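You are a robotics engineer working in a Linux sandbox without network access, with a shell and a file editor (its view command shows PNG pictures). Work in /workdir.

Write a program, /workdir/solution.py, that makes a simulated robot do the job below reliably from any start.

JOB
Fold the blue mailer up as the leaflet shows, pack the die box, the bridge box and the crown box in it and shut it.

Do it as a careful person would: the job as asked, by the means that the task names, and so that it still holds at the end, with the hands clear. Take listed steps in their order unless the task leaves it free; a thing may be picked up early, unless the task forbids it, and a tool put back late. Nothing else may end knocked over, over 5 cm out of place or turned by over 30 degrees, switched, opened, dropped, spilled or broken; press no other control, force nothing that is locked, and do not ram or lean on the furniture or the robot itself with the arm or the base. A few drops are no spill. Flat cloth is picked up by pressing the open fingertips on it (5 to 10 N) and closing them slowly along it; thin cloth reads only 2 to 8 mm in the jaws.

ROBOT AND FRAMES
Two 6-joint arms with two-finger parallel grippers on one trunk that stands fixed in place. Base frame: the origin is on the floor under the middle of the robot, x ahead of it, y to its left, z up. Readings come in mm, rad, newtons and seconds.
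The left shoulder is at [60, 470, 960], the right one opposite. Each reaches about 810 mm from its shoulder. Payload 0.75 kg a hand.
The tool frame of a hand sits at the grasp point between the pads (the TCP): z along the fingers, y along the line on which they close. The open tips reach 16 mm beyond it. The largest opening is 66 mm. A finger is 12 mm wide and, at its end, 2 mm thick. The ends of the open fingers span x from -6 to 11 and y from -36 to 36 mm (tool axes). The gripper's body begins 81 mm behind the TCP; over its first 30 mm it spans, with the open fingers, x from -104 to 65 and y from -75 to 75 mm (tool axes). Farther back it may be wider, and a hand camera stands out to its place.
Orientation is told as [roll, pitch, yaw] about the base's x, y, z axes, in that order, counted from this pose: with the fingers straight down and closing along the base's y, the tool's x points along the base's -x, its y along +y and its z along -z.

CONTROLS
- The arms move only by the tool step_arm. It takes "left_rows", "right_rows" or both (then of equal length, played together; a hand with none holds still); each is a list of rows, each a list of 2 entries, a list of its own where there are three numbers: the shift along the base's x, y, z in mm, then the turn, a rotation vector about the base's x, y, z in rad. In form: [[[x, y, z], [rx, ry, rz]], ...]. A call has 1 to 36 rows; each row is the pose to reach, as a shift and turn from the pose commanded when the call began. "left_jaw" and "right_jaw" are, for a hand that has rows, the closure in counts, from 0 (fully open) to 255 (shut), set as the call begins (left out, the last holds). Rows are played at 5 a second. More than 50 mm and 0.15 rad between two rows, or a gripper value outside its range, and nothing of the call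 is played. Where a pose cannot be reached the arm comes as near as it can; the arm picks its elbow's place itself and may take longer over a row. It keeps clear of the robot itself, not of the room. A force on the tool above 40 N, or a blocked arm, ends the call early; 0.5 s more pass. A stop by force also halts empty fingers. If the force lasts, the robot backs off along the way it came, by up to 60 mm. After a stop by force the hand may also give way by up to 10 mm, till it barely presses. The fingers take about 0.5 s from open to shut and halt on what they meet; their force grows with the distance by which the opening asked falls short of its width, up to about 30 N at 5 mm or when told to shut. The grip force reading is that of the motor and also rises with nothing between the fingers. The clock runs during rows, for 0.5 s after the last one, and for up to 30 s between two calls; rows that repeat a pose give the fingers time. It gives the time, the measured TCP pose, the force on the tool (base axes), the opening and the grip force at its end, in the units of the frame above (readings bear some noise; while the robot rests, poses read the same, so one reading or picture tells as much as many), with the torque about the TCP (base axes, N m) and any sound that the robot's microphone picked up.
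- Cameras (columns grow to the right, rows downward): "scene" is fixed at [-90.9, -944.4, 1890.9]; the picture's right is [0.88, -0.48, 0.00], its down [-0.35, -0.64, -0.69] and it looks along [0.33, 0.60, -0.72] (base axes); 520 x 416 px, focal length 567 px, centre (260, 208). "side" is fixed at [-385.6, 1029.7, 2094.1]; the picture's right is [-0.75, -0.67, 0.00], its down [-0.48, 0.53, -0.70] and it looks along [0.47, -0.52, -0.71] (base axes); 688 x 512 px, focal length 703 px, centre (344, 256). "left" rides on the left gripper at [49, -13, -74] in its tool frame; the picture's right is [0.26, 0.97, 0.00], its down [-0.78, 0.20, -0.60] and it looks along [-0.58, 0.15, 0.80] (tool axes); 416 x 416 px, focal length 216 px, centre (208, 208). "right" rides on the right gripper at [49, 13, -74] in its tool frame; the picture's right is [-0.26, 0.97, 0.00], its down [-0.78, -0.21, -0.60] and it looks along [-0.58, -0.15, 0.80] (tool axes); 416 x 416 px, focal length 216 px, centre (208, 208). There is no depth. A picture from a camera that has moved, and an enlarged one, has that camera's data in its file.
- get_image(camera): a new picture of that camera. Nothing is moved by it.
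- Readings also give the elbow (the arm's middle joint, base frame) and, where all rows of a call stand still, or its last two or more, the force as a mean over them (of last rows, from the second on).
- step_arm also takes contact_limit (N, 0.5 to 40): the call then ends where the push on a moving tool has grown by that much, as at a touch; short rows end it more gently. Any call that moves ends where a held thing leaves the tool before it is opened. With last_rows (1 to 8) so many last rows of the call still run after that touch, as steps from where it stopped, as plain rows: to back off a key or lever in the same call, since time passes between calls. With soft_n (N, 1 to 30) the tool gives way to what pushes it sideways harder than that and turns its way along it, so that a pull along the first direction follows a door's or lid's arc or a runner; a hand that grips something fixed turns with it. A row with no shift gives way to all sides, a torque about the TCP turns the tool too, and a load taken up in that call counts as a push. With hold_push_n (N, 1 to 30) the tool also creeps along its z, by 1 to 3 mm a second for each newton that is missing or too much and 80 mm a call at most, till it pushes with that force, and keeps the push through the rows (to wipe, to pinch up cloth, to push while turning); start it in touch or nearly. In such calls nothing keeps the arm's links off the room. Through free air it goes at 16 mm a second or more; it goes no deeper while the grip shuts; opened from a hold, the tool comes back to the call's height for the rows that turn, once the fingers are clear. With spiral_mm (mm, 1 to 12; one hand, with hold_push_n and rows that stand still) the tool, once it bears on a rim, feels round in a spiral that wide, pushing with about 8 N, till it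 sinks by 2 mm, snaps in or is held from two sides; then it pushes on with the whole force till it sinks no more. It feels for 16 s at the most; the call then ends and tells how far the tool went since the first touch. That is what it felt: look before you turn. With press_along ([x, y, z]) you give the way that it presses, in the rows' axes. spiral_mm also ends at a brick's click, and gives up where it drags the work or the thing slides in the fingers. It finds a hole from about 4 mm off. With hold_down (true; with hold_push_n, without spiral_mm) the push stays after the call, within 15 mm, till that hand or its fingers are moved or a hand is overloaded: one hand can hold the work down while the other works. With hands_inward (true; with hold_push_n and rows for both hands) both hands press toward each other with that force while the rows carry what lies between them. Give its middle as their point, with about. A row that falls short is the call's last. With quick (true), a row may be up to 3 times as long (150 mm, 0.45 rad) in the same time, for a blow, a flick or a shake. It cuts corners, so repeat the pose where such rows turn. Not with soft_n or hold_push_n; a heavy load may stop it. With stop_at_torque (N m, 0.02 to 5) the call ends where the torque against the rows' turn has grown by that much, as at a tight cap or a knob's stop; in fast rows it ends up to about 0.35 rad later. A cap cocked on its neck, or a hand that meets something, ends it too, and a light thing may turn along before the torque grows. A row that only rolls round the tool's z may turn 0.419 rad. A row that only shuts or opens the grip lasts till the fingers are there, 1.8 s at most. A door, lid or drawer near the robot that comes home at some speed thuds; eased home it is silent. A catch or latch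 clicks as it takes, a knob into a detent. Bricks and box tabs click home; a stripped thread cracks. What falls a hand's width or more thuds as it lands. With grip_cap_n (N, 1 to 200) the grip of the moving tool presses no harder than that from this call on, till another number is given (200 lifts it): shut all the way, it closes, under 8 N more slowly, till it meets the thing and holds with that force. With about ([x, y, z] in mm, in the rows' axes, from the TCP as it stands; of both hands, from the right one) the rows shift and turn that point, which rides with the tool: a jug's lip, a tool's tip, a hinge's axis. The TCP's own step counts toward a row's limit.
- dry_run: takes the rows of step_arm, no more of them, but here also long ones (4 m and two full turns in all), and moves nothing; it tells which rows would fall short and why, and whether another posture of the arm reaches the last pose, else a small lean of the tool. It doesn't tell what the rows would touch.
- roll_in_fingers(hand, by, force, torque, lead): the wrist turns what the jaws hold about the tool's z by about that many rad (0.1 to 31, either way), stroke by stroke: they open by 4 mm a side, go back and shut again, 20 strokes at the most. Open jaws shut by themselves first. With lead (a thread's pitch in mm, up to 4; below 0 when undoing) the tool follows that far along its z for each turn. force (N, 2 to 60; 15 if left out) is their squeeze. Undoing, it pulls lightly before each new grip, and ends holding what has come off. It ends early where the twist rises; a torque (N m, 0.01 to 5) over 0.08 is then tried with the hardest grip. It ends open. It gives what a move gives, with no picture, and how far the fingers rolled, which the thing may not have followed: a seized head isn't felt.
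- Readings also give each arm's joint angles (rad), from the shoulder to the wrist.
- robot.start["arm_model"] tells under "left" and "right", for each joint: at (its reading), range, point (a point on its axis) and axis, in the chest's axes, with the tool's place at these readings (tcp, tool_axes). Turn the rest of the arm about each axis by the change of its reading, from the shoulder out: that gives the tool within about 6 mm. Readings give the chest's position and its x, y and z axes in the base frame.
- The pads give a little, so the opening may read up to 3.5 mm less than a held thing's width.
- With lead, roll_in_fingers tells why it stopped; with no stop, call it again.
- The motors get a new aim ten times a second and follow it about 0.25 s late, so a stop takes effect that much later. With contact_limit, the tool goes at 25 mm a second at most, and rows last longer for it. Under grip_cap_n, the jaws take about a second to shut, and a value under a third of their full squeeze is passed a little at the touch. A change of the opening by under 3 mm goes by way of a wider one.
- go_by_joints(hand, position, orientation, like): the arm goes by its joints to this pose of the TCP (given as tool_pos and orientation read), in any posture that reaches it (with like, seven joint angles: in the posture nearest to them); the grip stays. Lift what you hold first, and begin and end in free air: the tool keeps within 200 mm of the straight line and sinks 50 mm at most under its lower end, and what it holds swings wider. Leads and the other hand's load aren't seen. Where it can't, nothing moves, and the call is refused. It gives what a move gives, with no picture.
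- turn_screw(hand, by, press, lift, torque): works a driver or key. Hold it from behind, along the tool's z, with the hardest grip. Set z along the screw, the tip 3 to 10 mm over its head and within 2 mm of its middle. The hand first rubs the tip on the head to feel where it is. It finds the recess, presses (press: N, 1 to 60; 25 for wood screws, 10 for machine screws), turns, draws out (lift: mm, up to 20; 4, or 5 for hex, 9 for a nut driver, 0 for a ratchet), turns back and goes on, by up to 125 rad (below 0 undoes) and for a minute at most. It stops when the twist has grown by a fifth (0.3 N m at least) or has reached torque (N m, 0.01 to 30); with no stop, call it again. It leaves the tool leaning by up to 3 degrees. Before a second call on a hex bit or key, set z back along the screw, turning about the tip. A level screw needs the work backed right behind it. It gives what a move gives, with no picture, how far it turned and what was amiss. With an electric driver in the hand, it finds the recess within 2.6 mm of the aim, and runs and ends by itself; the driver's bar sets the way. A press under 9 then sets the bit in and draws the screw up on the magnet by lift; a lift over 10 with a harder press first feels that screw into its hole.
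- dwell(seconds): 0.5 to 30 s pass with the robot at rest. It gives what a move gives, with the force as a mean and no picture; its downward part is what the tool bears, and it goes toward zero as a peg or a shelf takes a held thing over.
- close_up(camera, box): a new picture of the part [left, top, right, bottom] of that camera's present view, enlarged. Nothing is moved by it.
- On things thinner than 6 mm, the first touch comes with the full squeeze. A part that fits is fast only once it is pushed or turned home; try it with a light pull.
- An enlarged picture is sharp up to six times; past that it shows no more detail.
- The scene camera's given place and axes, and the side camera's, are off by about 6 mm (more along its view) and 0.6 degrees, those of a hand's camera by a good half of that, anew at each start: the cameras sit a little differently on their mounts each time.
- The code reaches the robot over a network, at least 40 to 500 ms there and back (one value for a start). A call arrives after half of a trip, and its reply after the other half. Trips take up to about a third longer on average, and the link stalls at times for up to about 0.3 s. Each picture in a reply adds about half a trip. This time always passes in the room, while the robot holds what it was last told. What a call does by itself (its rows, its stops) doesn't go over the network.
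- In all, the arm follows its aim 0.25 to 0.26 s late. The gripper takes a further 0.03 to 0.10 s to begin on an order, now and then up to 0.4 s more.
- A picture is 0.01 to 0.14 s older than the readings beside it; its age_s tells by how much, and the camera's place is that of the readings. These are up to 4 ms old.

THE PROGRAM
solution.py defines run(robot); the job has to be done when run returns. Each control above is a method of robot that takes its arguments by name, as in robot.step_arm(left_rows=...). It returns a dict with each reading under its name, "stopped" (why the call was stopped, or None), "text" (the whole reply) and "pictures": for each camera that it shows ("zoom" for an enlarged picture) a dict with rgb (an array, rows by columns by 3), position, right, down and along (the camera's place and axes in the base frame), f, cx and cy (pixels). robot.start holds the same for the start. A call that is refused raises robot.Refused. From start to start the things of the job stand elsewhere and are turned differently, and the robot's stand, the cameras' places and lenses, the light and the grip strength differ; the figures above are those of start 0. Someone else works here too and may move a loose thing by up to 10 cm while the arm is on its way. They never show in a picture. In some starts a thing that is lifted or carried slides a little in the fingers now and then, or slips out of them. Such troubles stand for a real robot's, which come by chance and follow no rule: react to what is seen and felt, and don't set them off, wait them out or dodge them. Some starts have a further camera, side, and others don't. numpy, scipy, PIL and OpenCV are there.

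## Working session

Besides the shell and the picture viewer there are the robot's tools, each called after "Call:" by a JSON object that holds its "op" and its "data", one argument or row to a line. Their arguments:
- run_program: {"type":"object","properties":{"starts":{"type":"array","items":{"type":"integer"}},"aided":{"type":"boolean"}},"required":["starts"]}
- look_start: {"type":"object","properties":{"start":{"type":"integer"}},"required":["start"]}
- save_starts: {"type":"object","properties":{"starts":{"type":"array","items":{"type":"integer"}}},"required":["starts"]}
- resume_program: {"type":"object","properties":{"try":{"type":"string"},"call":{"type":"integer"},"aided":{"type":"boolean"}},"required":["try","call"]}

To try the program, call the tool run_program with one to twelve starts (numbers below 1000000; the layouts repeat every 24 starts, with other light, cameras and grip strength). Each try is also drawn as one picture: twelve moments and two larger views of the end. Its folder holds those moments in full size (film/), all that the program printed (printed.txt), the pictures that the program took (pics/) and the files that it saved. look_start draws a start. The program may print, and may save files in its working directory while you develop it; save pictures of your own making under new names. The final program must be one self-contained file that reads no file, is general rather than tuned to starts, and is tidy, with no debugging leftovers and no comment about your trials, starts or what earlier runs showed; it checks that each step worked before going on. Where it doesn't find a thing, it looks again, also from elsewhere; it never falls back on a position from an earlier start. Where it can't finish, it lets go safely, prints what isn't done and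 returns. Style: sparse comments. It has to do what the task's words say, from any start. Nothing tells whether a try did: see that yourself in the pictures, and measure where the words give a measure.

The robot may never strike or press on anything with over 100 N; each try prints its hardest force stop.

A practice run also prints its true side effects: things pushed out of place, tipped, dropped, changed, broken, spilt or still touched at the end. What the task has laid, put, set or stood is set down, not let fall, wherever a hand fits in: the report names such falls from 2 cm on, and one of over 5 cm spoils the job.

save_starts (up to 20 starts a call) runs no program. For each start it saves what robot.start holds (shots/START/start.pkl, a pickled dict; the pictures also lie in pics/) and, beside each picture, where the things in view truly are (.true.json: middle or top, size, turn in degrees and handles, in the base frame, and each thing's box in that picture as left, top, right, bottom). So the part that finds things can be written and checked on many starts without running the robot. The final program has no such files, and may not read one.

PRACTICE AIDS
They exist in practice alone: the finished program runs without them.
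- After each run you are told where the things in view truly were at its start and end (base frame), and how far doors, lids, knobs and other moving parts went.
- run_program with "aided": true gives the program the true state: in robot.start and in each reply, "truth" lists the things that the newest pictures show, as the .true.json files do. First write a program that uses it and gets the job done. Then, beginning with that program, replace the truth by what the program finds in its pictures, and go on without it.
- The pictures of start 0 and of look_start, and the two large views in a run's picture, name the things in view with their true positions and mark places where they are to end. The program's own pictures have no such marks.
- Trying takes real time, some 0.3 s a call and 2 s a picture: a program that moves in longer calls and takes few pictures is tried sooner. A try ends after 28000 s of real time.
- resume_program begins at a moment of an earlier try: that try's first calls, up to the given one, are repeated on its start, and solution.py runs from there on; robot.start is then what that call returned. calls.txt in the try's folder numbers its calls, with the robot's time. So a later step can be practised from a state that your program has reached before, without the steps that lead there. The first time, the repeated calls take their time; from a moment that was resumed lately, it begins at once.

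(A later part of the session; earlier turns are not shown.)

Call:
{"op": "run_program", "data": {
  "starts": [0,3,6,7,19,21,1,14,15,8],
  "aided": true
}}

```text
start 0: the program ran to its end; ended at 159 s after 123 calls; force stops 0; side effects: case board was pushed out of place; picture: runs/109_start0/film.png
truly, at the start (base frame, mm): blue mailer middle [394.0, 269.0, 741.0], turned -79.0 degrees; die box middle [529.0, -16.0, 755.0], turned -60.0 degrees; blue mailer inside top [398.0, 269.0, 743.0], turned -79.0 degrees; bridge box middle [452.0, -51.0, 754.0], turned -66.0 degrees; crown box middle [379.0, -84.0, 754.0], turned -72.0 degrees; blue mailer left outer wall middle [371.0, 387.0, 741.0], turned to -0.0 degrees (shut 90.0, open 0.0); blue mailer left back ear middle [459.0, 393.0, 741.0], turned to 0.0 degrees (shut 90.0, open 0.0); blue mailer back wall middle [482.0, 286.0, 741.0], turned to -0.0 degrees (shut 90.0, open 0.0); blue mailer left wall top middle [364.0, 423.0, 741.0], turned to 0.0 degrees (shut 90.0, open 0.0); blue mailer left front ear middle [287.0, 360.0, 741.0], turned to -0.0 degrees (shut 90.0, open 0.0); blue mailer front wall middle [307.0, 252.0, 741.0], turned to 0.0 degrees (shut 90.0, open 0.0); blue mailer left inner wall middle [357.0, 457.0, 741.0], turned to 0.0 degrees (shut 90.0, open 0.0); blue mailer left lid wing middle [548.0, 401.0, 741.0], turned to 0.0 degrees (shut 90.0, open 0.0); blue mailer lid middle [567.0, 302.0, 741.0], turned to -0.0 degrees (shut 90.0, open 0.0); blue mailer right outer wall middle [417.0, 150.0, 741.0], turned to -0.0 degrees (shut 90.0, open 0.0); blue mailer right back ear middle [501.0, 177.0, 741.0], turned to 0.0 degrees (shut 90.0, open 0.0)
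truly, at the end (base frame, mm): blue mailer middle [394.0, 269.0, 741.0], turned -79.0 degrees; die box middle [629.0, -74.0, 755.0], turned -44.0 degrees; blue mailer inside top [398.0, 269.0, 743.0], turned -79.0 degrees; bridge box middle [564.0, -128.0, 754.0], turned -50.0 degrees; crown box middle [502.0, -178.0, 754.0], turned -57.0 degrees; blue mailer left inner wall middle [357.0, 457.0, 741.0], turned to 0.0 degrees (shut 90.0, open 0.0); blue mailer left wall top middle [364.0, 423.0, 741.0], turned to 0.0 degrees (shut 90.0, open 0.0); dispatch board middle [570.0, -126.0, 742.0], turned -50.0 degrees; blue mailer left outer wall middle [371.0, 387.0, 741.0], turned to -0.0 degrees (shut 90.0, open 0.0); blue mailer left back ear middle [459.0, 393.0, 741.0], turned to 0.0 degrees (shut 90.0, open 0.0); blue mailer left front ear middle [287.0, 360.0, 741.0], turned to -0.0 degrees (shut 90.0, open 0.0); folded teal shirt middle [528.0, 743.0, 769.0], turned -89.0 degrees; blue mailer left lid wing middle [548.0, 401.0, 741.0], turned to 0.0 degrees (shut 90.0, open 0.0); folded teal shirt middle [535.0, 746.0, 749.0], turned -91.0 degrees; blue mailer back wall middle [482.0, 286.0, 741.0], turned to -0.0 degrees (shut 90.0, open 0.0); blue mailer front wall middle [307.0, 252.0, 741.0], turned to 0.0 degrees (shut 90.0, open 0.0)
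truly, parts that move: blue mailer left outer wall turns from 90 (shut) to 0 (open) degrees: -0 at the start, -0 to -0 on the way, -0 at the end; blue mailer left back ear turns from 90 (shut) to 0 (open) degrees: 0 at the start, 0 to 0 on the way, 0 at the end; blue mailer back wall turns from 90 (shut) to 0 (open) degrees: -0 at the start, -0 to -0 on the way, -0 at the end; blue mailer left wall top turns from 90 (shut) to 0 (open) degrees: 0 at the start, 0 to 0 on the way, 0 at the end; blue mailer left front ear turns from 90 (shut) to 0 (open) degrees: -0 at the start, -0 to -0 on the way, -0 at the end; blue mailer front wall turns from 90 (shut) to 0 (open) degrees: 0 at the start, 0 to 0 on the way, 0 at the end; blue mailer left inner wall turns from 90 (shut) to 0 (open) degrees: 0 at the start, 0 to 0 on the way, 0 at the end; blue mailer left lid wing turns from 90 (shut) to 0 (open) degrees: 0 at the start, 0 to 0 on the way, 0 at the end
FAILED 123 AttributeError("'X' object has no attribute 'station'") {'push the board aside': 3}

start 3: the program ran to its end; ended at 456 s after 348 calls; force stops 5, the hardest at 40 N; side effects: case board was pushed out of place; picture: runs/109_start3/film.png
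truly, at the start (base frame, mm): blue mailer middle [399.0, 325.0, 741.0], turned -66.0 degrees; die box middle [606.0, -81.0, 755.0], turned -102.0 degrees; blue mailer inside top [403.0, 327.0, 743.0], turned -66.0 degrees; bridge box middle [525.0, -55.0, 754.0], turned -108.0 degrees; crown box middle [449.0, -31.0, 754.0], turned -114.0 degrees; blue mailer front wall middle [318.0, 290.0, 741.0], turned to 0.0 degrees (shut 90.0, open 0.0); blue mailer right outer wall middle [448.0, 214.0, 741.0], turned to -0.0 degrees (shut 90.0, open 0.0); blue mailer right front ear middle [363.0, 189.0, 741.0], turned to -0.0 degrees (shut 90.0, open 0.0); blue mailer back wall middle [481.0, 361.0, 741.0], turned to -0.0 degrees (shut 90.0, open 0.0); blue mailer right wall top middle [462.0, 182.0, 741.0], turned to 0.0 degrees (shut 90.0, open 0.0); blue mailer right back ear middle [523.0, 260.0, 741.0], turned to 0.0 degrees (shut 90.0, open 0.0); blue mailer left outer wall middle [351.0, 436.0, 741.0], turned to -0.0 degrees (shut 90.0, open 0.0); blue mailer left front ear middle [275.0, 391.0, 741.0], turned to -0.0 degrees (shut 90.0, open 0.0); blue mailer right inner wall middle [476.0, 149.0, 741.0], turned to 0.0 degrees (shut 90.0, open 0.0); blue mailer left back ear middle [435.0, 461.0, 741.0], turned to 0.0 degrees (shut 90.0, open 0.0); blue mailer left wall top middle [336.0, 469.0, 741.0], turned to 0.0 degrees (shut 90.0, open 0.0)
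truly, at the end (base frame, mm): blue mailer middle [406.0, 149.0, 742.0], turned -81.0 degrees; die box middle [652.0, -85.0, 755.0], turned -61.0 degrees; blue mailer inside top [410.0, 150.0, 743.0], turned -81.0 degrees; bridge box middle [574.0, -119.0, 754.0], turned -69.0 degrees; crown box middle [500.0, -149.0, 754.0], turned -76.0 degrees; blue mailer left back ear middle [479.0, 248.0, 767.0], turned to 86.7 degrees (shut 90.0, open 0.0); blue mailer left outer wall middle [387.0, 269.0, 742.0], turned to 0.0 degrees (shut 90.0, open 0.0); blue mailer left front ear middle [302.0, 244.0, 742.0], turned to 0.2 degrees (shut 90.0, open 0.0); blue mailer left wall top middle [381.0, 304.0, 742.0], turned to 0.3 degrees (shut 90.0, open 0.0); blue mailer front wall middle [319.0, 135.0, 742.0], turned to 0.1 degrees (shut 90.0, open 0.0); blue mailer back wall middle [495.0, 163.0, 742.0], turned to -0.0 degrees (shut 90.0, open 0.0); blue mailer left inner wall middle [376.0, 334.0, 759.0], turned to 32.6 degrees (shut 90.0, open 0.0); blue mailer right inner wall middle [437.0, -40.0, 743.0], turned to 0.0 degrees (shut 90.0, open 0.0); blue mailer right wall top middle [432.0, -6.0, 742.0], turned to -0.1 degrees (shut 90.0, open 0.0); blue mailer right front ear middle [338.0, 26.0, 742.0], turned to 0.7 degrees (shut 90.0, open 0.0); blue mailer right outer wall middle [426.0, 30.0, 742.0], turned to 0.6 degrees (shut 90.0, open 0.0)
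truly, parts that move: blue mailer front wall turns from 90 (shut) to 0 (open) degrees: 0 at the start, 0 to 0.3 on the way, 0.1 at the end; blue mailer right outer wall turns from 90 (shut) to 0 (open) degrees: -0 at the start, -0 to 0.6 on the way, 0.6 at the end; blue mailer right front ear turns from 90 (shut) to 0 (open) degrees: -0 at the start, -0 to 0.7 on the way, 0.7 at the end; blue mailer back wall turns from 90 (shut) to 0 (open) degrees: -0 at the start, -0.4 to 0.2 on the way, -0 at the end; blue mailer right wall top turns from 90 (shut) to 0 (open) degrees: 0 at the start, -0.3 to 0 on the way, -0.1 at the end; blue mailer right back ear turns from 90 (shut) to 0 (open) degrees: 0 at the start, 0 to 0.4 on the way, 0.4 at the end; blue mailer left outer wall turns from 90 (shut) to 0 (open) degrees: -0 at the start, -0.1 to 0.2 on the way, 0 at the end; blue mailer left front ear turns from 90 (shut) to 0 (open) degrees: -0 at the start, -0 to 0.2 on the way, 0.2 at the end
FAILED 348 Trouble('could not raise the front wall') {'push the board aside': 4, 'bring the blank into place': 2, 'raise the left inner wall': 4, 'raise the front wall': 7}

start 6: the program ran to its end; ended at 1540 s after 913 calls; force stops 2, the hardest at 40 N; side effects: none; picture: runs/109_start6/film.png
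truly, at the start (base frame, mm): blue mailer middle [414.0, 211.0, 741.0], turned -67.0 degrees; die box middle [568.0, -33.0, 755.0], turned 41.0 degrees; blue mailer inside top [418.0, 213.0, 743.0], turned -67.0 degrees; bridge box middle [616.0, -103.0, 754.0], turned 34.0 degrees; crown box middle [661.0, -169.0, 754.0], turned 28.0 degrees; blue mailer front wall middle [332.0, 177.0, 741.0], turned to 0.0 degrees (shut 90.0, open 0.0); blue mailer left front ear middle [291.0, 279.0, 741.0], turned to -0.0 degrees (shut 90.0, open 0.0); blue mailer left outer wall middle [367.0, 323.0, 741.0], turned to -0.0 degrees (shut 90.0, open 0.0); blue mailer right front ear middle [376.0, 76.0, 741.0], turned to -0.0 degrees (shut 90.0, open 0.0); blue mailer back wall middle [496.0, 246.0, 741.0], turned to -0.0 degrees (shut 90.0, open 0.0); blue mailer left wall top middle [353.0, 356.0, 741.0], turned to 0.0 degrees (shut 90.0, open 0.0); blue mailer right outer wall middle [461.0, 100.0, 741.0], turned to -0.0 degrees (shut 90.0, open 0.0); blue mailer left back ear middle [452.0, 347.0, 741.0], turned to 0.0 degrees (shut 90.0, open 0.0); blue mailer left inner wall middle [340.0, 388.0, 741.0], turned to 0.0 degrees (shut 90.0, open 0.0); blue mailer right wall top middle [475.0, 67.0, 741.0], turned to 0.0 degrees (shut 90.0, open 0.0); blue mailer right back ear middle [538.0, 144.0, 741.0], turned to 0.0 degrees (shut 90.0, open 0.0)
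truly, at the end (base frame, mm): blue mailer middle [358.0, 126.0, 741.0], turned -83.0 degrees; die box middle [359.0, 171.0, 753.0], turned -82.0 degrees; blue mailer inside top [362.0, 127.0, 743.0], turned -83.0 degrees; bridge box middle [392.0, 103.0, 752.0], turned 97.0 degrees; crown box middle [348.0, 103.0, 752.0], turned 6.0 degrees; blue mailer left wall top middle [347.0, 211.0, 807.0], turned to 85.9 degrees (shut 90.0, open 0.0); blue mailer right wall top middle [369.0, 42.0, 807.0], turned to 87.3 degrees (shut 90.0, open 0.0); blue mailer left outer wall middle [347.0, 214.0, 774.0], turned to 89.5 degrees (shut 90.0, open 0.0); blue mailer left back ear middle [382.0, 215.0, 775.0], turned to 89.4 degrees (shut 90.0, open 0.0); blue mailer right front ear middle [335.0, 37.0, 775.0], turned to 89.4 degrees (shut 90.0, open 0.0); blue mailer right outer wall middle [370.0, 39.0, 774.0], turned to 89.5 degrees (shut 90.0, open 0.0); blue mailer left inner wall middle [348.0, 207.0, 775.0], turned to 93.5 degrees (shut 90.0, open 0.0); blue mailer left lid wing middle [358.0, 203.0, 780.0], turned to 92.7 degrees (shut 90.0, open 0.0); blue mailer right inner wall middle [369.0, 46.0, 775.0], turned to 92.0 degrees (shut 90.0, open 0.0); blue mailer left front ear middle [313.0, 206.0, 775.0], turned to 89.4 degrees (shut 90.0, open 0.0); blue mailer right lid wing middle [378.0, 52.0, 780.0], turned to 92.7 degrees (shut 90.0, open 0.0)
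truly, parts that move: blue mailer front wall turns from 90 (shut) to 0 (open) degrees: 0 at the start, 0 to 89.1 on the way, 83.9 at the end; blue mailer left front ear turns from 90 (shut) to 0 (open) degrees: -0 at the start, -1 to 157.1 on the way, 89.4 at the end; blue mailer left outer wall turns from 90 (shut) to 0 (open) degrees: -0 at the start, -0.2 to 90.6 on the way, 89.5 at the end; blue mailer right front ear turns from 90 (shut) to 0 (open) degrees: -0 at the start, -134.8 to 160.2 on the way, 89.4 at the end; blue mailer back wall turns from 90 (shut) to 0 (open) degrees: -0 at the start, -0.4 to 88.5 on the way, 83.8 at the end; blue mailer left wall top turns from 90 (shut) to 0 (open) degrees: 0 at the start, -1.5 to 89.2 on the way, 85.9 at the end; blue mailer right outer wall turns from 90 (shut) to 0 (open) degrees: -0 at the start, -2.6 to 90.5 on the way, 89.5 at the end; blue mailer left back ear turns from 90 (shut) to 0 (open) degrees: 0 at the start, 0 to 95.3 on the way, 89.4 at the end
DONE 913 84 {'push the board aside': 4, 'bring the blank into place': 5, 'raise the left inner wall': 2, 'raise the front wall': 4, 'fold the front wall': 2, 'let go of the mailer': 4, 'steady the mailer from the left': 2, 'lock the right side': 2, 'pack the crown box': 2}

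start 7: the program ran to its end; ended at 513 s after 276 calls; force stops 0; side effects: case board was pushed out of place; picture: runs/109_start7/film.png
truly, at the start (base frame, mm): blue mailer middle [403.0, 244.0, 741.0], turned -104.0 degrees; die box middle [592.0, -89.0, 755.0], turned -93.0 degrees; blue mailer inside top [407.0, 243.0, 743.0], turned -104.0 degrees; bridge box middle [508.0, -76.0, 754.0], turned -99.0 degrees; crown box middle [429.0, -64.0, 754.0], turned -105.0 degrees; blue mailer right inner wall middle [357.0, 57.0, 741.0], turned to 0.0 degrees (shut 90.0, open 0.0); dispatch board middle [513.0, -77.0, 742.0], turned -99.0 degrees; blue mailer right wall top middle [365.0, 92.0, 741.0], turned to 0.0 degrees (shut 90.0, open 0.0); blue mailer front wall middle [317.0, 265.0, 741.0], turned to 0.0 degrees (shut 90.0, open 0.0); blue mailer right outer wall middle [374.0, 126.0, 741.0], turned to -0.0 degrees (shut 90.0, open 0.0); blue mailer back wall middle [489.0, 223.0, 741.0], turned to -0.0 degrees (shut 90.0, open 0.0); blue mailer right front ear middle [291.0, 158.0, 741.0], turned to -0.0 degrees (shut 90.0, open 0.0); blue mailer right back ear middle [461.0, 116.0, 741.0], turned to 0.0 degrees (shut 90.0, open 0.0); blue mailer left outer wall middle [432.0, 361.0, 741.0], turned to -0.0 degrees (shut 90.0, open 0.0); blue mailer left front ear middle [344.0, 372.0, 741.0], turned to -0.0 degrees (shut 90.0, open 0.0); blue mailer left back ear middle [514.0, 330.0, 741.0], turned to 0.0 degrees (shut 90.0, open 0.0)
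truly, at the end (base frame, mm): blue mailer middle [420.0, 156.0, 742.0], turned -84.0 degrees; die box middle [610.0, -132.0, 755.0], turned -71.0 degrees; blue mailer inside top [424.0, 156.0, 743.0], turned -84.0 degrees; bridge box middle [527.0, -152.0, 754.0], turned -78.0 degrees; crown box middle [449.0, -168.0, 754.0], turned -85.0 degrees; blue mailer left back ear middle [498.0, 252.0, 767.0], turned to 83.8 degrees (shut 90.0, open 0.0); blue mailer left outer wall middle [408.0, 276.0, 742.0], turned to 0.0 degrees (shut 90.0, open 0.0); blue mailer left inner wall middle [403.0, 327.0, 771.0], turned to 66.4 degrees (shut 90.0, open 0.0); blue mailer left wall top middle [404.0, 312.0, 742.0], turned to 0.9 degrees (shut 90.0, open 0.0); blue mailer left front ear middle [322.0, 256.0, 742.0], turned to 0.3 degrees (shut 90.0, open 0.0); blue mailer front wall middle [332.0, 147.0, 742.0], turned to 0.1 degrees (shut 90.0, open 0.0); blue mailer back wall middle [509.0, 165.0, 742.0], turned to -0.1 degrees (shut 90.0, open 0.0); blue mailer right inner wall middle [439.0, -35.0, 742.0], turned to 0.0 degrees (shut 90.0, open 0.0); blue mailer right wall top middle [436.0, 0.0, 742.0], turned to 0.0 degrees (shut 90.0, open 0.0); blue mailer right front ear middle [344.0, 38.0, 742.0], turned to 0.4 degrees (shut 90.0, open 0.0); blue mailer right outer wall middle [432.0, 35.0, 742.0], turned to 0.0 degrees (shut 90.0, open 0.0)
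truly, parts that move: blue mailer right inner wall turns from 90 (shut) to 0 (open) degrees: 0 at the start, 0 to 0 on the way, 0 at the end; blue mailer right wall top turns from 90 (shut) to 0 (open) degrees: 0 at the start, 0 to 0 on the way, 0 at the end; blue mailer front wall turns from 90 (shut) to 0 (open) degrees: 0 at the start, 0 to 0.6 on the way, 0.1 at the end; blue mailer right outer wall turns from 90 (shut) to 0 (open) degrees: -0 at the start, -0 to 0.7 on the way, 0 at the end; blue mailer back wall turns from 90 (shut) to 0 (open) degrees: -0 at the start, -0.4 to 0.3 on the way, -0.1 at the end; blue mailer right front ear turns from 90 (shut) to 0 (open) degrees: -0 at the start, -0 to 0.4 on the way, 0.4 at the end; blue mailer right back ear turns from 90 (shut) to 0 (open) degrees: 0 at the start, 0 to 0.4 on the way, 0.4 at the end; blue mailer left outer wall turns from 90 (shut) to 0 (open) degrees: -0 at the start, -0.1 to 5 on the way, 0 at the end
FAILED 276 Trouble('could not raise the front wall') {'raise the left back ear': 2, 'bring the blank into place': 2, 'raise the left inner wall': 2, 'raise the front wall': 7}

start 19: the program ran to its end; ended at 692 s after 384 calls; force stops 1, the hardest at 40 N; side effects: case board was pushed out of place; picture: runs/109_start19/film.png
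truly, at the start (base frame, mm): blue mailer middle [337.0, 310.0, 741.0], turned -66.0 degrees; die box middle [512.0, -88.0, 755.0], turned -116.0 degrees; blue mailer inside top [340.0, 311.0, 743.0], turned -66.0 degrees; bridge box middle [440.0, -42.0, 754.0], turned -123.0 degrees; crown box middle [373.0, 1.0, 754.0], turned -129.0 degrees; blue mailer back wall middle [418.0, 346.0, 741.0], turned to -0.0 degrees (shut 90.0, open 0.0); dispatch board middle [444.0, -45.0, 742.0], turned -122.0 degrees; blue mailer right front ear middle [302.0, 173.0, 741.0], turned to -0.0 degrees (shut 90.0, open 0.0); blue mailer left back ear middle [371.0, 446.0, 741.0], turned to 0.0 degrees (shut 90.0, open 0.0); blue mailer left outer wall middle [287.0, 420.0, 741.0], turned to -0.0 degrees (shut 90.0, open 0.0); blue mailer right inner wall middle [416.0, 135.0, 741.0], turned to 0.0 degrees (shut 90.0, open 0.0); blue mailer left wall top middle [272.0, 453.0, 741.0], turned to 0.0 degrees (shut 90.0, open 0.0); blue mailer right wall top middle [401.0, 167.0, 741.0], turned to 0.0 degrees (shut 90.0, open 0.0); blue mailer front wall middle [256.0, 273.0, 741.0], turned to 0.0 degrees (shut 90.0, open 0.0); blue mailer lid middle [498.0, 382.0, 741.0], turned to -0.0 degrees (shut 90.0, open 0.0); blue mailer left front ear middle [212.0, 374.0, 741.0], turned to -0.0 degrees (shut 90.0, open 0.0)
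truly, at the end (base frame, mm): blue mailer middle [300.0, 118.0, 746.0], turned -93.0 degrees; die box middle [639.0, -85.0, 755.0], turned -63.0 degrees; blue mailer inside top [304.0, 118.0, 747.0], turned -93.0 degrees; bridge box middle [561.0, -116.0, 754.0], turned -69.0 degrees; crown box middle [488.0, -148.0, 754.0], turned -74.0 degrees; blue mailer left front ear middle [263.0, 209.0, 787.0], turned to 82.4 degrees (shut 90.0, open 0.0); blue mailer front wall middle [234.0, 122.0, 781.0], turned to 68.3 degrees (shut 90.0, open 0.0); blue mailer left outer wall middle [307.0, 239.0, 746.0], turned to 0.4 degrees (shut 90.0, open 0.0); blue mailer left inner wall middle [312.0, 290.0, 776.0], turned to 67.2 degrees (shut 90.0, open 0.0); blue mailer left back ear middle [392.0, 198.0, 767.0], turned to 91.0 degrees (shut 90.0, open 0.0); blue mailer left wall top middle [309.0, 275.0, 746.0], turned to 1.0 degrees (shut 90.0, open 0.0); blue mailer right inner wall middle [290.0, -73.0, 747.0], turned to 1.1 degrees (shut 90.0, open 0.0); blue mailer back wall middle [389.0, 113.0, 742.0], turned to 4.5 degrees (shut 90.0, open 0.0); blue mailer right wall top middle [292.0, -38.0, 746.0], turned to 1.0 degrees (shut 90.0, open 0.0); blue mailer right front ear middle [209.0, 24.0, 773.0], turned to -55.7 degrees (shut 90.0, open 0.0); blue mailer right back ear middle [382.0, 4.0, 742.0], turned to 1.3 degrees (shut 90.0, open 0.0)
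truly, parts that move: blue mailer back wall turns from 90 (shut) to 0 (open) degrees: -0 at the start, -0.3 to 20.8 on the way, 4.5 at the end; blue mailer right front ear turns from 90 (shut) to 0 (open) degrees: -0 at the start, -135.1 to 2.9 on the way, -55.7 at the end; blue mailer left back ear turns from 90 (shut) to 0 (open) degrees: 0 at the start, 0 to 91.1 on the way, 91 at the end; blue mailer left outer wall turns from 90 (shut) to 0 (open) degrees: -0 at the start, -0.1 to 6 on the way, 0.4 at the end; blue mailer right inner wall turns from 90 (shut) to 0 (open) degrees: 0 at the start, -0.1 to 1.5 on the way, 1.1 at the end; blue mailer left wall top turns from 90 (shut) to 0 (open) degrees: 0 at the start, -0.8 to 11.3 on the way, 1 at the end; blue mailer right wall top turns from 90 (shut) to 0 (open) degrees: 0 at the start, -0.4 to 1.3 on the way, 1 at the end; blue mailer front wall turns from 90 (shut) to 0 (open) degrees: 0 at the start, 0 to 88.1 on the way, 68.3 at the end
FAILED 384 Trouble('could not move the blank between the hands') {'push the board aside': 3, 'raise the left back ear': 2, 'fold the left back ear': 2, 'raise the left inner wall': 2, 'raise the front wall': 2, 'move the blank between the hands': 7, 'sides': 5}

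start 21: the program ran to its end; ended at 674 s after 372 calls; force stops 1, the hardest at 40 N; side effects: case board was pushed out of place; case mailer right front ear is still touched; case mailer left back ear is still touched; picture: runs/109_start21/film.png
truly, at the start (base frame, mm): blue mailer middle [340.0, 311.0, 741.0], turned -115.0 degrees; die box middle [536.0, -99.0, 755.0], turned -171.0 degrees; blue mailer inside top [343.0, 309.0, 743.0], turned -115.0 degrees; bridge box middle [532.0, -14.0, 754.0], turned -178.0 degrees; crown box middle [528.0, 66.0, 754.0], turned 176.0 degrees; blue mailer front wall middle [260.0, 349.0, 741.0], turned to 0.0 degrees (shut 90.0, open 0.0); blue mailer back wall middle [420.0, 273.0, 741.0], turned to -0.0 degrees (shut 90.0, open 0.0); blue mailer left outer wall middle [391.0, 420.0, 741.0], turned to -0.0 degrees (shut 90.0, open 0.0); blue mailer left front ear middle [308.0, 448.0, 741.0], turned to -0.0 degrees (shut 90.0, open 0.0); blue mailer left back ear middle [466.0, 373.0, 741.0], turned to 0.0 degrees (shut 90.0, open 0.0); blue mailer right outer wall middle [288.0, 202.0, 741.0], turned to -0.0 degrees (shut 90.0, open 0.0); blue mailer left wall top middle [407.0, 453.0, 741.0], turned to 0.0 degrees (shut 90.0, open 0.0); blue mailer right front ear middle [213.0, 249.0, 741.0], turned to -0.0 degrees (shut 90.0, open 0.0); blue mailer right back ear middle [372.0, 174.0, 741.0], turned to 0.0 degrees (shut 90.0, open 0.0); blue mailer right wall top middle [272.0, 169.0, 741.0], turned to 0.0 degrees (shut 90.0, open 0.0); blue mailer left inner wall middle [422.0, 485.0, 741.0], turned to 0.0 degrees (shut 90.0, open 0.0)
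truly, at the end (base frame, mm): blue mailer middle [288.0, 134.0, 748.0], turned -92.0 degrees; die box middle [541.0, -221.0, 755.0], turned 180.0 degrees; blue mailer inside top [292.0, 134.0, 750.0], turned -92.0 degrees; bridge box middle [550.0, -137.0, 754.0], turned 173.0 degrees; crown box middle [559.0, -58.0, 754.0], turned 167.0 degrees; blue mailer left back ear middle [373.0, 217.0, 785.0], turned to 87.4 degrees (shut 90.0, open 0.0); blue mailer left lid wing middle [466.0, 228.0, 776.0], turned to 0.5 degrees (shut 90.0, open 0.0); blue mailer back wall middle [376.0, 131.0, 761.0], turned to 4.8 degrees (shut 90.0, open 0.0); blue mailer left outer wall middle [293.0, 255.0, 748.0], turned to -0.0 degrees (shut 90.0, open 0.0); blue mailer left wall top middle [294.0, 291.0, 748.0], turned to 0.3 degrees (shut 90.0, open 0.0); blue mailer lid middle [462.0, 127.0, 776.0], turned to -2.3 degrees (shut 90.0, open 0.0); blue mailer left front ear middle [242.0, 225.0, 781.0], turned to 80.4 degrees (shut 90.0, open 0.0); blue mailer left inner wall middle [293.0, 320.0, 767.0], turned to 35.4 degrees (shut 90.0, open 0.0); blue mailer right back ear middle [371.0, 21.0, 761.0], turned to 1.1 degrees (shut 90.0, open 0.0); blue mailer right outer wall middle [283.0, 13.0, 749.0], turned to 1.3 degrees (shut 90.0, open 0.0); blue mailer right wall top middle [282.0, -23.0, 749.0], turned to 0.3 degrees (shut 90.0, open 0.0)
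truly, parts that move: blue mailer front wall turns from 90 (shut) to 0 (open) degrees: 0 at the start, 0 to 87.3 on the way, 67.5 at the end; blue mailer back wall turns from 90 (shut) to 0 (open) degrees: -0 at the start, -0.3 to 13.6 on the way, 4.8 at the end; blue mailer left outer wall turns from 90 (shut) to 0 (open) degrees: -0 at the start, -0.1 to 0.8 on the way, -0 at the end; blue mailer left front ear turns from 90 (shut) to 0 (open) degrees: -0 at the start, -1.2 to 157.4 on the way, 80.4 at the end; blue mailer left back ear turns from 90 (shut) to 0 (open) degrees: 0 at the start, 0 to 88.2 on the way, 87.4 at the end; blue mailer right outer wall turns from 90 (shut) to 0 (open) degrees: -0 at the start, -2.4 to 1.3 on the way, 1.3 at the end; blue mailer left wall top turns from 90 (shut) to 0 (open) degrees: 0 at the start, -1.3 to 3.9 on the way, 0.3 at the end; blue mailer right front ear turns from 90 (shut) to 0 (open) degrees: -0 at the start, -135.3 to 3.1 on the way, -66.9 at the end
FAILED 372 Trouble('the mailer was lost from sight') {'push the board aside': 2, 'raise the left back ear': 5, 'raise the left inner wall': 2, 'raise the front wall': 2}

start 1: the program ran to its end; ended at 456 s after 263 calls; force stops 0; side effects: case mailer right front ear is still touched; case mailer left back ear is still touched; picture: runs/109_start1/film.png
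truly, at the start (base frame, mm): blue mailer middle [328.0, 133.0, 741.0], turned -82.0 degrees; die box middle [509.0, -193.0, 755.0], turned 163.0 degrees; blue mailer inside top [332.0, 134.0, 743.0], turned -82.0 degrees; bridge box middle [542.0, -114.0, 754.0], turned 157.0 degrees; crown box middle [573.0, -40.0, 754.0], turned 151.0 degrees; blue mailer back wall middle [416.0, 146.0, 741.0], turned to -0.0 degrees (shut 90.0, open 0.0); blue mailer right inner wall middle [354.0, -57.0, 741.0], turned to 0.0 degrees (shut 90.0, open 0.0); blue mailer left back ear middle [400.0, 254.0, 741.0], turned to 0.0 degrees (shut 90.0, open 0.0); blue mailer right wall top middle [349.0, -22.0, 741.0], turned to 0.0 degrees (shut 90.0, open 0.0); blue mailer lid middle [503.0, 157.0, 741.0], turned to -0.0 degrees (shut 90.0, open 0.0); blue mailer left outer wall middle [312.0, 253.0, 741.0], turned to -0.0 degrees (shut 90.0, open 0.0); blue mailer right back ear middle [430.0, 36.0, 741.0], turned to 0.0 degrees (shut 90.0, open 0.0); blue mailer right outer wall middle [344.0, 14.0, 741.0], turned to -0.0 degrees (shut 90.0, open 0.0); blue mailer front wall middle [240.0, 121.0, 741.0], turned to -0.0 degrees (shut 90.0, open 0.0); blue mailer left lid wing middle [489.0, 257.0, 741.0], turned to 0.0 degrees (shut 90.0, open 0.0); blue mailer left wall top middle [307.0, 289.0, 741.0], turned to 0.0 degrees (shut 90.0, open 0.0)
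truly, at the end (base frame, mm): blue mailer middle [288.0, 134.0, 747.0], turned -92.0 degrees; die box middle [513.0, -213.0, 755.0], turned 163.0 degrees; blue mailer inside top [292.0, 134.0, 748.0], turned -92.0 degrees; bridge box middle [547.0, -135.0, 754.0], turned 157.0 degrees; crown box middle [578.0, -62.0, 754.0], turned 151.0 degrees; blue mailer left back ear middle [372.0, 218.0, 782.0], turned to 86.8 degrees (shut 90.0, open 0.0); blue mailer left lid wing middle [465.0, 230.0, 774.0], turned to 0.7 degrees (shut 90.0, open 0.0); blue mailer back wall middle [376.0, 132.0, 758.0], turned to 6.2 degrees (shut 90.0, open 0.0); blue mailer left outer wall middle [291.0, 255.0, 747.0], turned to -0.0 degrees (shut 90.0, open 0.0); blue mailer lid middle [462.0, 129.0, 773.0], turned to -2.2 degrees (shut 90.0, open 0.0); blue mailer left wall top middle [292.0, 291.0, 747.0], turned to 0.6 degrees (shut 90.0, open 0.0); blue mailer left inner wall middle [291.0, 321.0, 765.0], turned to 34.0 degrees (shut 90.0, open 0.0); blue mailer left front ear middle [241.0, 225.0, 781.0], turned to 79.6 degrees (shut 90.0, open 0.0); blue mailer right back ear middle [371.0, 22.0, 758.0], turned to 0.4 degrees (shut 90.0, open 0.0); blue mailer right outer wall middle [284.0, 14.0, 747.0], turned to 1.2 degrees (shut 90.0, open 0.0); blue mailer right wall top middle [283.0, -22.0, 748.0], turned to 0.4 degrees (shut 90.0, open 0.0)
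truly, parts that move: blue mailer back wall turns from 90 (shut) to 0 (open) degrees: -0 at the start, -0.3 to 13.9 on the way, 6.2 at the end; blue mailer right inner wall turns from 90 (shut) to 0 (open) degrees: 0 at the start, 0 to 1 on the way, 0.7 at the end; blue mailer left back ear turns from 90 (shut) to 0 (open) degrees: 0 at the start, 0 to 87.9 on the way, 86.8 at the end; blue mailer right wall top turns from 90 (shut) to 0 (open) degrees: 0 at the start, -0.4 to 1.1 on the way, 0.4 at the end; blue mailer lid turns from 90 (shut) to 0 (open) degrees: -0 at the start, -4.4 to 0.6 on the way, -2.2 at the end; blue mailer left outer wall turns from 90 (shut) to 0 (open) degrees: -0 at the start, -0.3 to 0.9 on the way, -0 at the end; blue mailer right back ear turns from 90 (shut) to 0 (open) degrees: 0 at the start, 0 to 0.5 on the way, 0.4 at the end; blue mailer right outer wall turns from 90 (shut) to 0 (open) degrees: -0 at the start, -1.9 to 1.2 on the way, 1.2 at the end
FAILED 263 Trouble('the mailer was lost from sight') {'push the board aside': 2, 'raise the left inner wall': 2, 'raise the front wall': 2}

start 14: the program ran to its end; ended at 1074 s after 729 calls; force stops 0; side effects: none; picture: runs/109_start14/film.png
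truly, at the start (base frame, mm): blue mailer middle [378.0, 189.0, 741.0], turned -99.0 degrees; die box middle [393.0, -116.0, 755.0], turned 88.0 degrees; blue mailer inside top [382.0, 188.0, 743.0], turned -99.0 degrees; bridge box middle [478.0, -128.0, 754.0], turned 81.0 degrees; crown box middle [557.0, -139.0, 754.0], turned 75.0 degrees; blue mailer right inner wall middle [347.0, -1.0, 741.0], turned to 0.0 degrees (shut 90.0, open 0.0); dispatch board middle [473.0, -127.0, 742.0], turned 82.0 degrees; blue mailer right wall top middle [353.0, 34.0, 741.0], turned to 0.0 degrees (shut 90.0, open 0.0); blue mailer front wall middle [290.0, 203.0, 741.0], turned to -0.0 degrees (shut 90.0, open 0.0); blue mailer right front ear middle [274.0, 94.0, 741.0], turned to -0.0 degrees (shut 90.0, open 0.0); blue mailer right outer wall middle [358.0, 69.0, 741.0], turned to -0.0 degrees (shut 90.0, open 0.0); blue mailer right back ear middle [447.0, 66.0, 741.0], turned to 0.0 degrees (shut 90.0, open 0.0); blue mailer back wall middle [466.0, 174.0, 741.0], turned to -0.0 degrees (shut 90.0, open 0.0); blue mailer left front ear middle [309.0, 311.0, 741.0], turned to -0.0 degrees (shut 90.0, open 0.0); blue mailer left outer wall middle [397.0, 308.0, 741.0], turned to -0.0 degrees (shut 90.0, open 0.0); blue mailer left back ear middle [482.0, 283.0, 741.0], turned to 0.0 degrees (shut 90.0, open 0.0)
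truly, at the end (base frame, mm): blue mailer middle [363.0, 135.0, 741.0], turned -84.0 degrees; die box middle [363.0, 180.0, 753.0], turned -85.0 degrees; blue mailer inside top [367.0, 136.0, 743.0], turned -84.0 degrees; bridge box middle [391.0, 110.0, 752.0], turned -83.0 degrees; crown box middle [344.0, 108.0, 752.0], turned -175.0 degrees; dispatch board middle [474.0, -130.0, 742.0], turned 90.0 degrees; blue mailer left wall top middle [354.0, 220.0, 807.0], turned to 86.9 degrees (shut 90.0, open 0.0); blue mailer right wall top middle [372.0, 51.0, 807.0], turned to 86.6 degrees (shut 90.0, open 0.0); blue mailer left outer wall middle [354.0, 224.0, 774.0], turned to 89.5 degrees (shut 90.0, open 0.0); blue mailer left back ear middle [389.0, 224.0, 775.0], turned to 89.4 degrees (shut 90.0, open 0.0); blue mailer right outer wall middle [372.0, 47.0, 774.0], turned to 89.5 degrees (shut 90.0, open 0.0); blue mailer right front ear middle [337.0, 47.0, 775.0], turned to 89.4 degrees (shut 90.0, open 0.0); blue mailer left inner wall middle [354.0, 216.0, 775.0], turned to 92.5 degrees (shut 90.0, open 0.0); blue mailer left lid wing middle [364.0, 213.0, 780.0], turned to 90.6 degrees (shut 90.0, open 0.0); blue mailer left front ear middle [319.0, 217.0, 775.0], turned to 89.4 degrees (shut 90.0, open 0.0); blue mailer right inner wall middle [371.0, 54.0, 775.0], turned to 92.7 degrees (shut 90.0, open 0.0)
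truly, parts that move: blue mailer right inner wall turns from 90 (shut) to 0 (open) degrees: 0 at the start, -0.1 to 110.2 on the way, 92.7 at the end; blue mailer right wall top turns from 90 (shut) to 0 (open) degrees: 0 at the start, -0.4 to 90.1 on the way, 86.6 at the end; blue mailer front wall turns from 90 (shut) to 0 (open) degrees: -0 at the start, -0 to 89.5 on the way, 83.8 at the end; blue mailer right front ear turns from 90 (shut) to 0 (open) degrees: -0 at the start, -134.5 to 163.6 on the way, 89.4 at the end; blue mailer right outer wall turns from 90 (shut) to 0 (open) degrees: -0 at the start, -2.1 to 90.6 on the way, 89.5 at the end; blue mailer right back ear turns from 90 (shut) to 0 (open) degrees: 0 at the start, -2.4 to 171.3 on the way, 89.4 at the end; blue mailer back wall turns from 90 (shut) to 0 (open) degrees: -0 at the start, -0.2 to 88.6 on the way, 83.8 at the end; blue mailer left front ear turns from 90 (shut) to 0 (open) degrees: -0 at the start, -1 to 156.8 on the way, 89.4 at the end
DONE 729 71 {'raise the left back ear': 2, 'bring the blank into place': 2, 'raise the left inner wall': 2, 'fold the front wall': 2, 'let go of the mailer': 4, 'steady the mailer from the left': 2, 'lock the right side': 2}

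start 15: the program ran to its end; ended at 969 s after 638 calls; force stops 0; side effects: none; picture: runs/109_start15/film.png
truly, at the start (base frame, mm): blue mailer middle [378.0, 190.0, 741.0], turned -88.0 degrees; die box middle [286.0, -123.0, 755.0], turned 85.0 degrees; blue mailer inside top [382.0, 191.0, 743.0], turned -88.0 degrees; bridge box middle [370.0, -139.0, 754.0], turned 79.0 degrees; crown box middle [448.0, -154.0, 754.0], turned 73.0 degrees; dispatch board middle [365.0, -138.0, 742.0], turned 79.0 degrees; blue mailer right inner wall middle [385.0, -2.0, 741.0], turned to 0.0 degrees (shut 90.0, open 0.0); blue mailer right wall top middle [383.0, 34.0, 741.0], turned to 0.0 degrees (shut 90.0, open 0.0); blue mailer front wall middle [290.0, 188.0, 741.0], turned to 0.0 degrees (shut 90.0, open 0.0); blue mailer left outer wall middle [375.0, 311.0, 741.0], turned to -0.0 degrees (shut 90.0, open 0.0); blue mailer right outer wall middle [382.0, 70.0, 741.0], turned to -0.0 degrees (shut 90.0, open 0.0); blue mailer left front ear middle [287.0, 298.0, 741.0], turned to -0.0 degrees (shut 90.0, open 0.0); blue mailer right front ear middle [294.0, 78.0, 741.0], turned to -0.0 degrees (shut 90.0, open 0.0); blue mailer back wall middle [468.0, 193.0, 741.0], turned to -0.0 degrees (shut 90.0, open 0.0); blue mailer left wall top middle [373.0, 347.0, 741.0], turned to 0.0 degrees (shut 90.0, open 0.0); blue mailer left back ear middle [463.0, 303.0, 741.0], turned to 0.0 degrees (shut 90.0, open 0.0)
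truly, at the end (base frame, mm): blue mailer middle [361.0, 120.0, 741.0], turned -84.0 degrees; die box middle [362.0, 165.0, 753.0], turned -84.0 degrees; blue mailer inside top [365.0, 121.0, 743.0], turned -84.0 degrees; bridge box middle [388.0, 99.0, 752.0], turned 95.0 degrees; crown box middle [346.0, 96.0, 752.0], turned -85.0 degrees; dispatch board middle [360.0, -168.0, 742.0], turned 88.0 degrees; blue mailer left wall top middle [351.0, 205.0, 807.0], turned to 86.0 degrees (shut 90.0, open 0.0); blue mailer right wall top middle [370.0, 35.0, 807.0], turned to 86.9 degrees (shut 90.0, open 0.0); blue mailer left back ear middle [386.0, 209.0, 775.0], turned to 89.4 degrees (shut 90.0, open 0.0); blue mailer left outer wall middle [351.0, 208.0, 774.0], turned to 89.5 degrees (shut 90.0, open 0.0); blue mailer right front ear middle [335.0, 32.0, 775.0], turned to 89.4 degrees (shut 90.0, open 0.0); blue mailer right outer wall middle [370.0, 32.0, 774.0], turned to 89.5 degrees (shut 90.0, open 0.0); blue mailer left inner wall middle [352.0, 201.0, 775.0], turned to 93.3 degrees (shut 90.0, open 0.0); blue mailer left lid wing middle [362.0, 197.0, 780.0], turned to 91.5 degrees (shut 90.0, open 0.0); blue mailer right inner wall middle [370.0, 39.0, 775.0], turned to 92.4 degrees (shut 90.0, open 0.0); blue mailer left front ear middle [317.0, 201.0, 775.0], turned to 89.4 degrees (shut 90.0, open 0.0)
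truly, parts that move: blue mailer right inner wall turns from 90 (shut) to 0 (open) degrees: 0 at the start, 0 to 109.7 on the way, 92.4 at the end; blue mailer right wall top turns from 90 (shut) to 0 (open) degrees: 0 at the start, -0.4 to 90.2 on the way, 86.9 at the end; blue mailer front wall turns from 90 (shut) to 0 (open) degrees: 0 at the start, 0 to 88.4 on the way, 83.8 at the end; blue mailer left outer wall turns from 90 (shut) to 0 (open) degrees: -0 at the start, -0.2 to 90.7 on the way, 89.5 at the end; blue mailer right outer wall turns from 90 (shut) to 0 (open) degrees: -0 at the start, -1.3 to 90.5 on the way, 89.5 at the end; blue mailer left front ear turns from 90 (shut) to 0 (open) degrees: -0 at the start, -1.4 to 156.9 on the way, 89.4 at the end; blue mailer right front ear turns from 90 (shut) to 0 (open) degrees: -0 at the start, -135.2 to 160.1 on the way, 89.4 at the end; blue mailer back wall turns from 90 (shut) to 0 (open) degrees: -0 at the start, -0.1 to 88.5 on the way, 83.8 at the end
DONE 638 60 {'raise the left inner wall': 2, 'let go of the mailer': 4, 'steady the mailer from the left': 2}

start 8: the program ran to its end; ended at 1047 s after 708 calls; force stops 1, the hardest at 40 N; side effects: none; picture: runs/109_start8/film.png
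truly, at the start (base frame, mm): blue mailer middle [359.0, 112.0, 741.0], turned -79.0 degrees; die box middle [586.0, -234.0, 755.0], turned -56.0 degrees; blue mailer inside top [362.0, 113.0, 743.0], turned -79.0 degrees; bridge box middle [511.0, -273.0, 754.0], turned -63.0 degrees; crown box middle [440.0, -310.0, 754.0], turned -69.0 degrees; blue mailer front wall middle [272.0, 95.0, 741.0], turned to 0.0 degrees (shut 90.0, open 0.0); blue mailer back wall middle [446.0, 129.0, 741.0], turned to -0.0 degrees (shut 90.0, open 0.0); blue mailer right outer wall middle [382.0, -7.0, 741.0], turned to -0.0 degrees (shut 90.0, open 0.0); blue mailer left outer wall middle [335.0, 231.0, 741.0], turned to -0.0 degrees (shut 90.0, open 0.0); blue mailer right front ear middle [294.0, -13.0, 741.0], turned to -0.0 degrees (shut 90.0, open 0.0); blue mailer left front ear middle [251.0, 203.0, 741.0], turned to -0.0 degrees (shut 90.0, open 0.0); blue mailer right back ear middle [466.0, 21.0, 741.0], turned to 0.0 degrees (shut 90.0, open 0.0); blue mailer right wall top middle [389.0, -42.0, 741.0], turned to 0.0 degrees (shut 90.0, open 0.0); blue mailer left back ear middle [423.0, 237.0, 741.0], turned to 0.0 degrees (shut 90.0, open 0.0); blue mailer left wall top middle [328.0, 266.0, 741.0], turned to 0.0 degrees (shut 90.0, open 0.0); blue mailer right inner wall middle [396.0, -76.0, 741.0], turned to 0.0 degrees (shut 90.0, open 0.0)
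truly, at the end (base frame, mm): blue mailer middle [353.0, 126.0, 741.0], turned -84.0 degrees; die box middle [351.0, 167.0, 753.0], turned 95.0 degrees; blue mailer inside top [357.0, 126.0, 743.0], turned -84.0 degrees; bridge box middle [382.0, 101.0, 752.0], turned 95.0 degrees; crown box middle [340.0, 99.0, 752.0], turned 6.0 degrees; blue mailer left wall top middle [344.0, 211.0, 807.0], turned to 86.5 degrees (shut 90.0, open 0.0); blue mailer right wall top middle [363.0, 41.0, 807.0], turned to 87.9 degrees (shut 90.0, open 0.0); blue mailer left back ear middle [379.0, 214.0, 775.0], turned to 89.4 degrees (shut 90.0, open 0.0); blue mailer left outer wall middle [344.0, 214.0, 774.0], turned to 89.5 degrees (shut 90.0, open 0.0); folded teal shirt middle [479.0, 543.0, 769.0], turned -89.0 degrees; blue mailer right outer wall middle [363.0, 38.0, 774.0], turned to 89.5 degrees (shut 90.0, open 0.0); blue mailer right front ear middle [328.0, 38.0, 775.0], turned to 89.4 degrees (shut 90.0, open 0.0); blue mailer left lid wing middle [354.0, 203.0, 780.0], turned to 90.9 degrees (shut 90.0, open 0.0); blue mailer left inner wall middle [345.0, 207.0, 775.0], turned to 92.8 degrees (shut 90.0, open 0.0); blue mailer right inner wall middle [362.0, 45.0, 775.0], turned to 91.5 degrees (shut 90.0, open 0.0); blue mailer right lid wing middle [371.0, 50.0, 780.0], turned to 89.1 degrees (shut 90.0, open 0.0)
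truly, parts that move: blue mailer front wall turns from 90 (shut) to 0 (open) degrees: 0 at the start, 0 to 88.3 on the way, 84.1 at the end; blue mailer back wall turns from 90 (shut) to 0 (open) degrees: -0 at the start, -0.3 to 88.8 on the way, 83.9 at the end; blue mailer right outer wall turns from 90 (shut) to 0 (open) degrees: -0 at the start, -1.5 to 90.8 on the way, 89.5 at the end; blue mailer left outer wall turns from 90 (shut) to 0 (open) degrees: -0 at the start, -0.1 to 90.7 on the way, 89.5 at the end; blue mailer right front ear turns from 90 (shut) to 0 (open) degrees: -0 at the start, -135.1 to 159.2 on the way, 89.4 at the end; blue mailer left front ear turns from 90 (shut) to 0 (open) degrees: -0 at the start, -1 to 157.2 on the way, 89.4 at the end; blue mailer right back ear turns from 90 (shut) to 0 (open) degrees: 0 at the start, 0 to 170.1 on the way, 89.5 at the end; blue mailer right wall top turns from 90 (shut) to 0 (open) degrees: 0 at the start, -0.4 to 90.1 on the way, 87.9 at the end
DONE 708 62 {'raise the left inner wall': 4, 'raise the front wall': 4, 'let go of the mailer': 4, 'steady the mailer from the left': 2}
```

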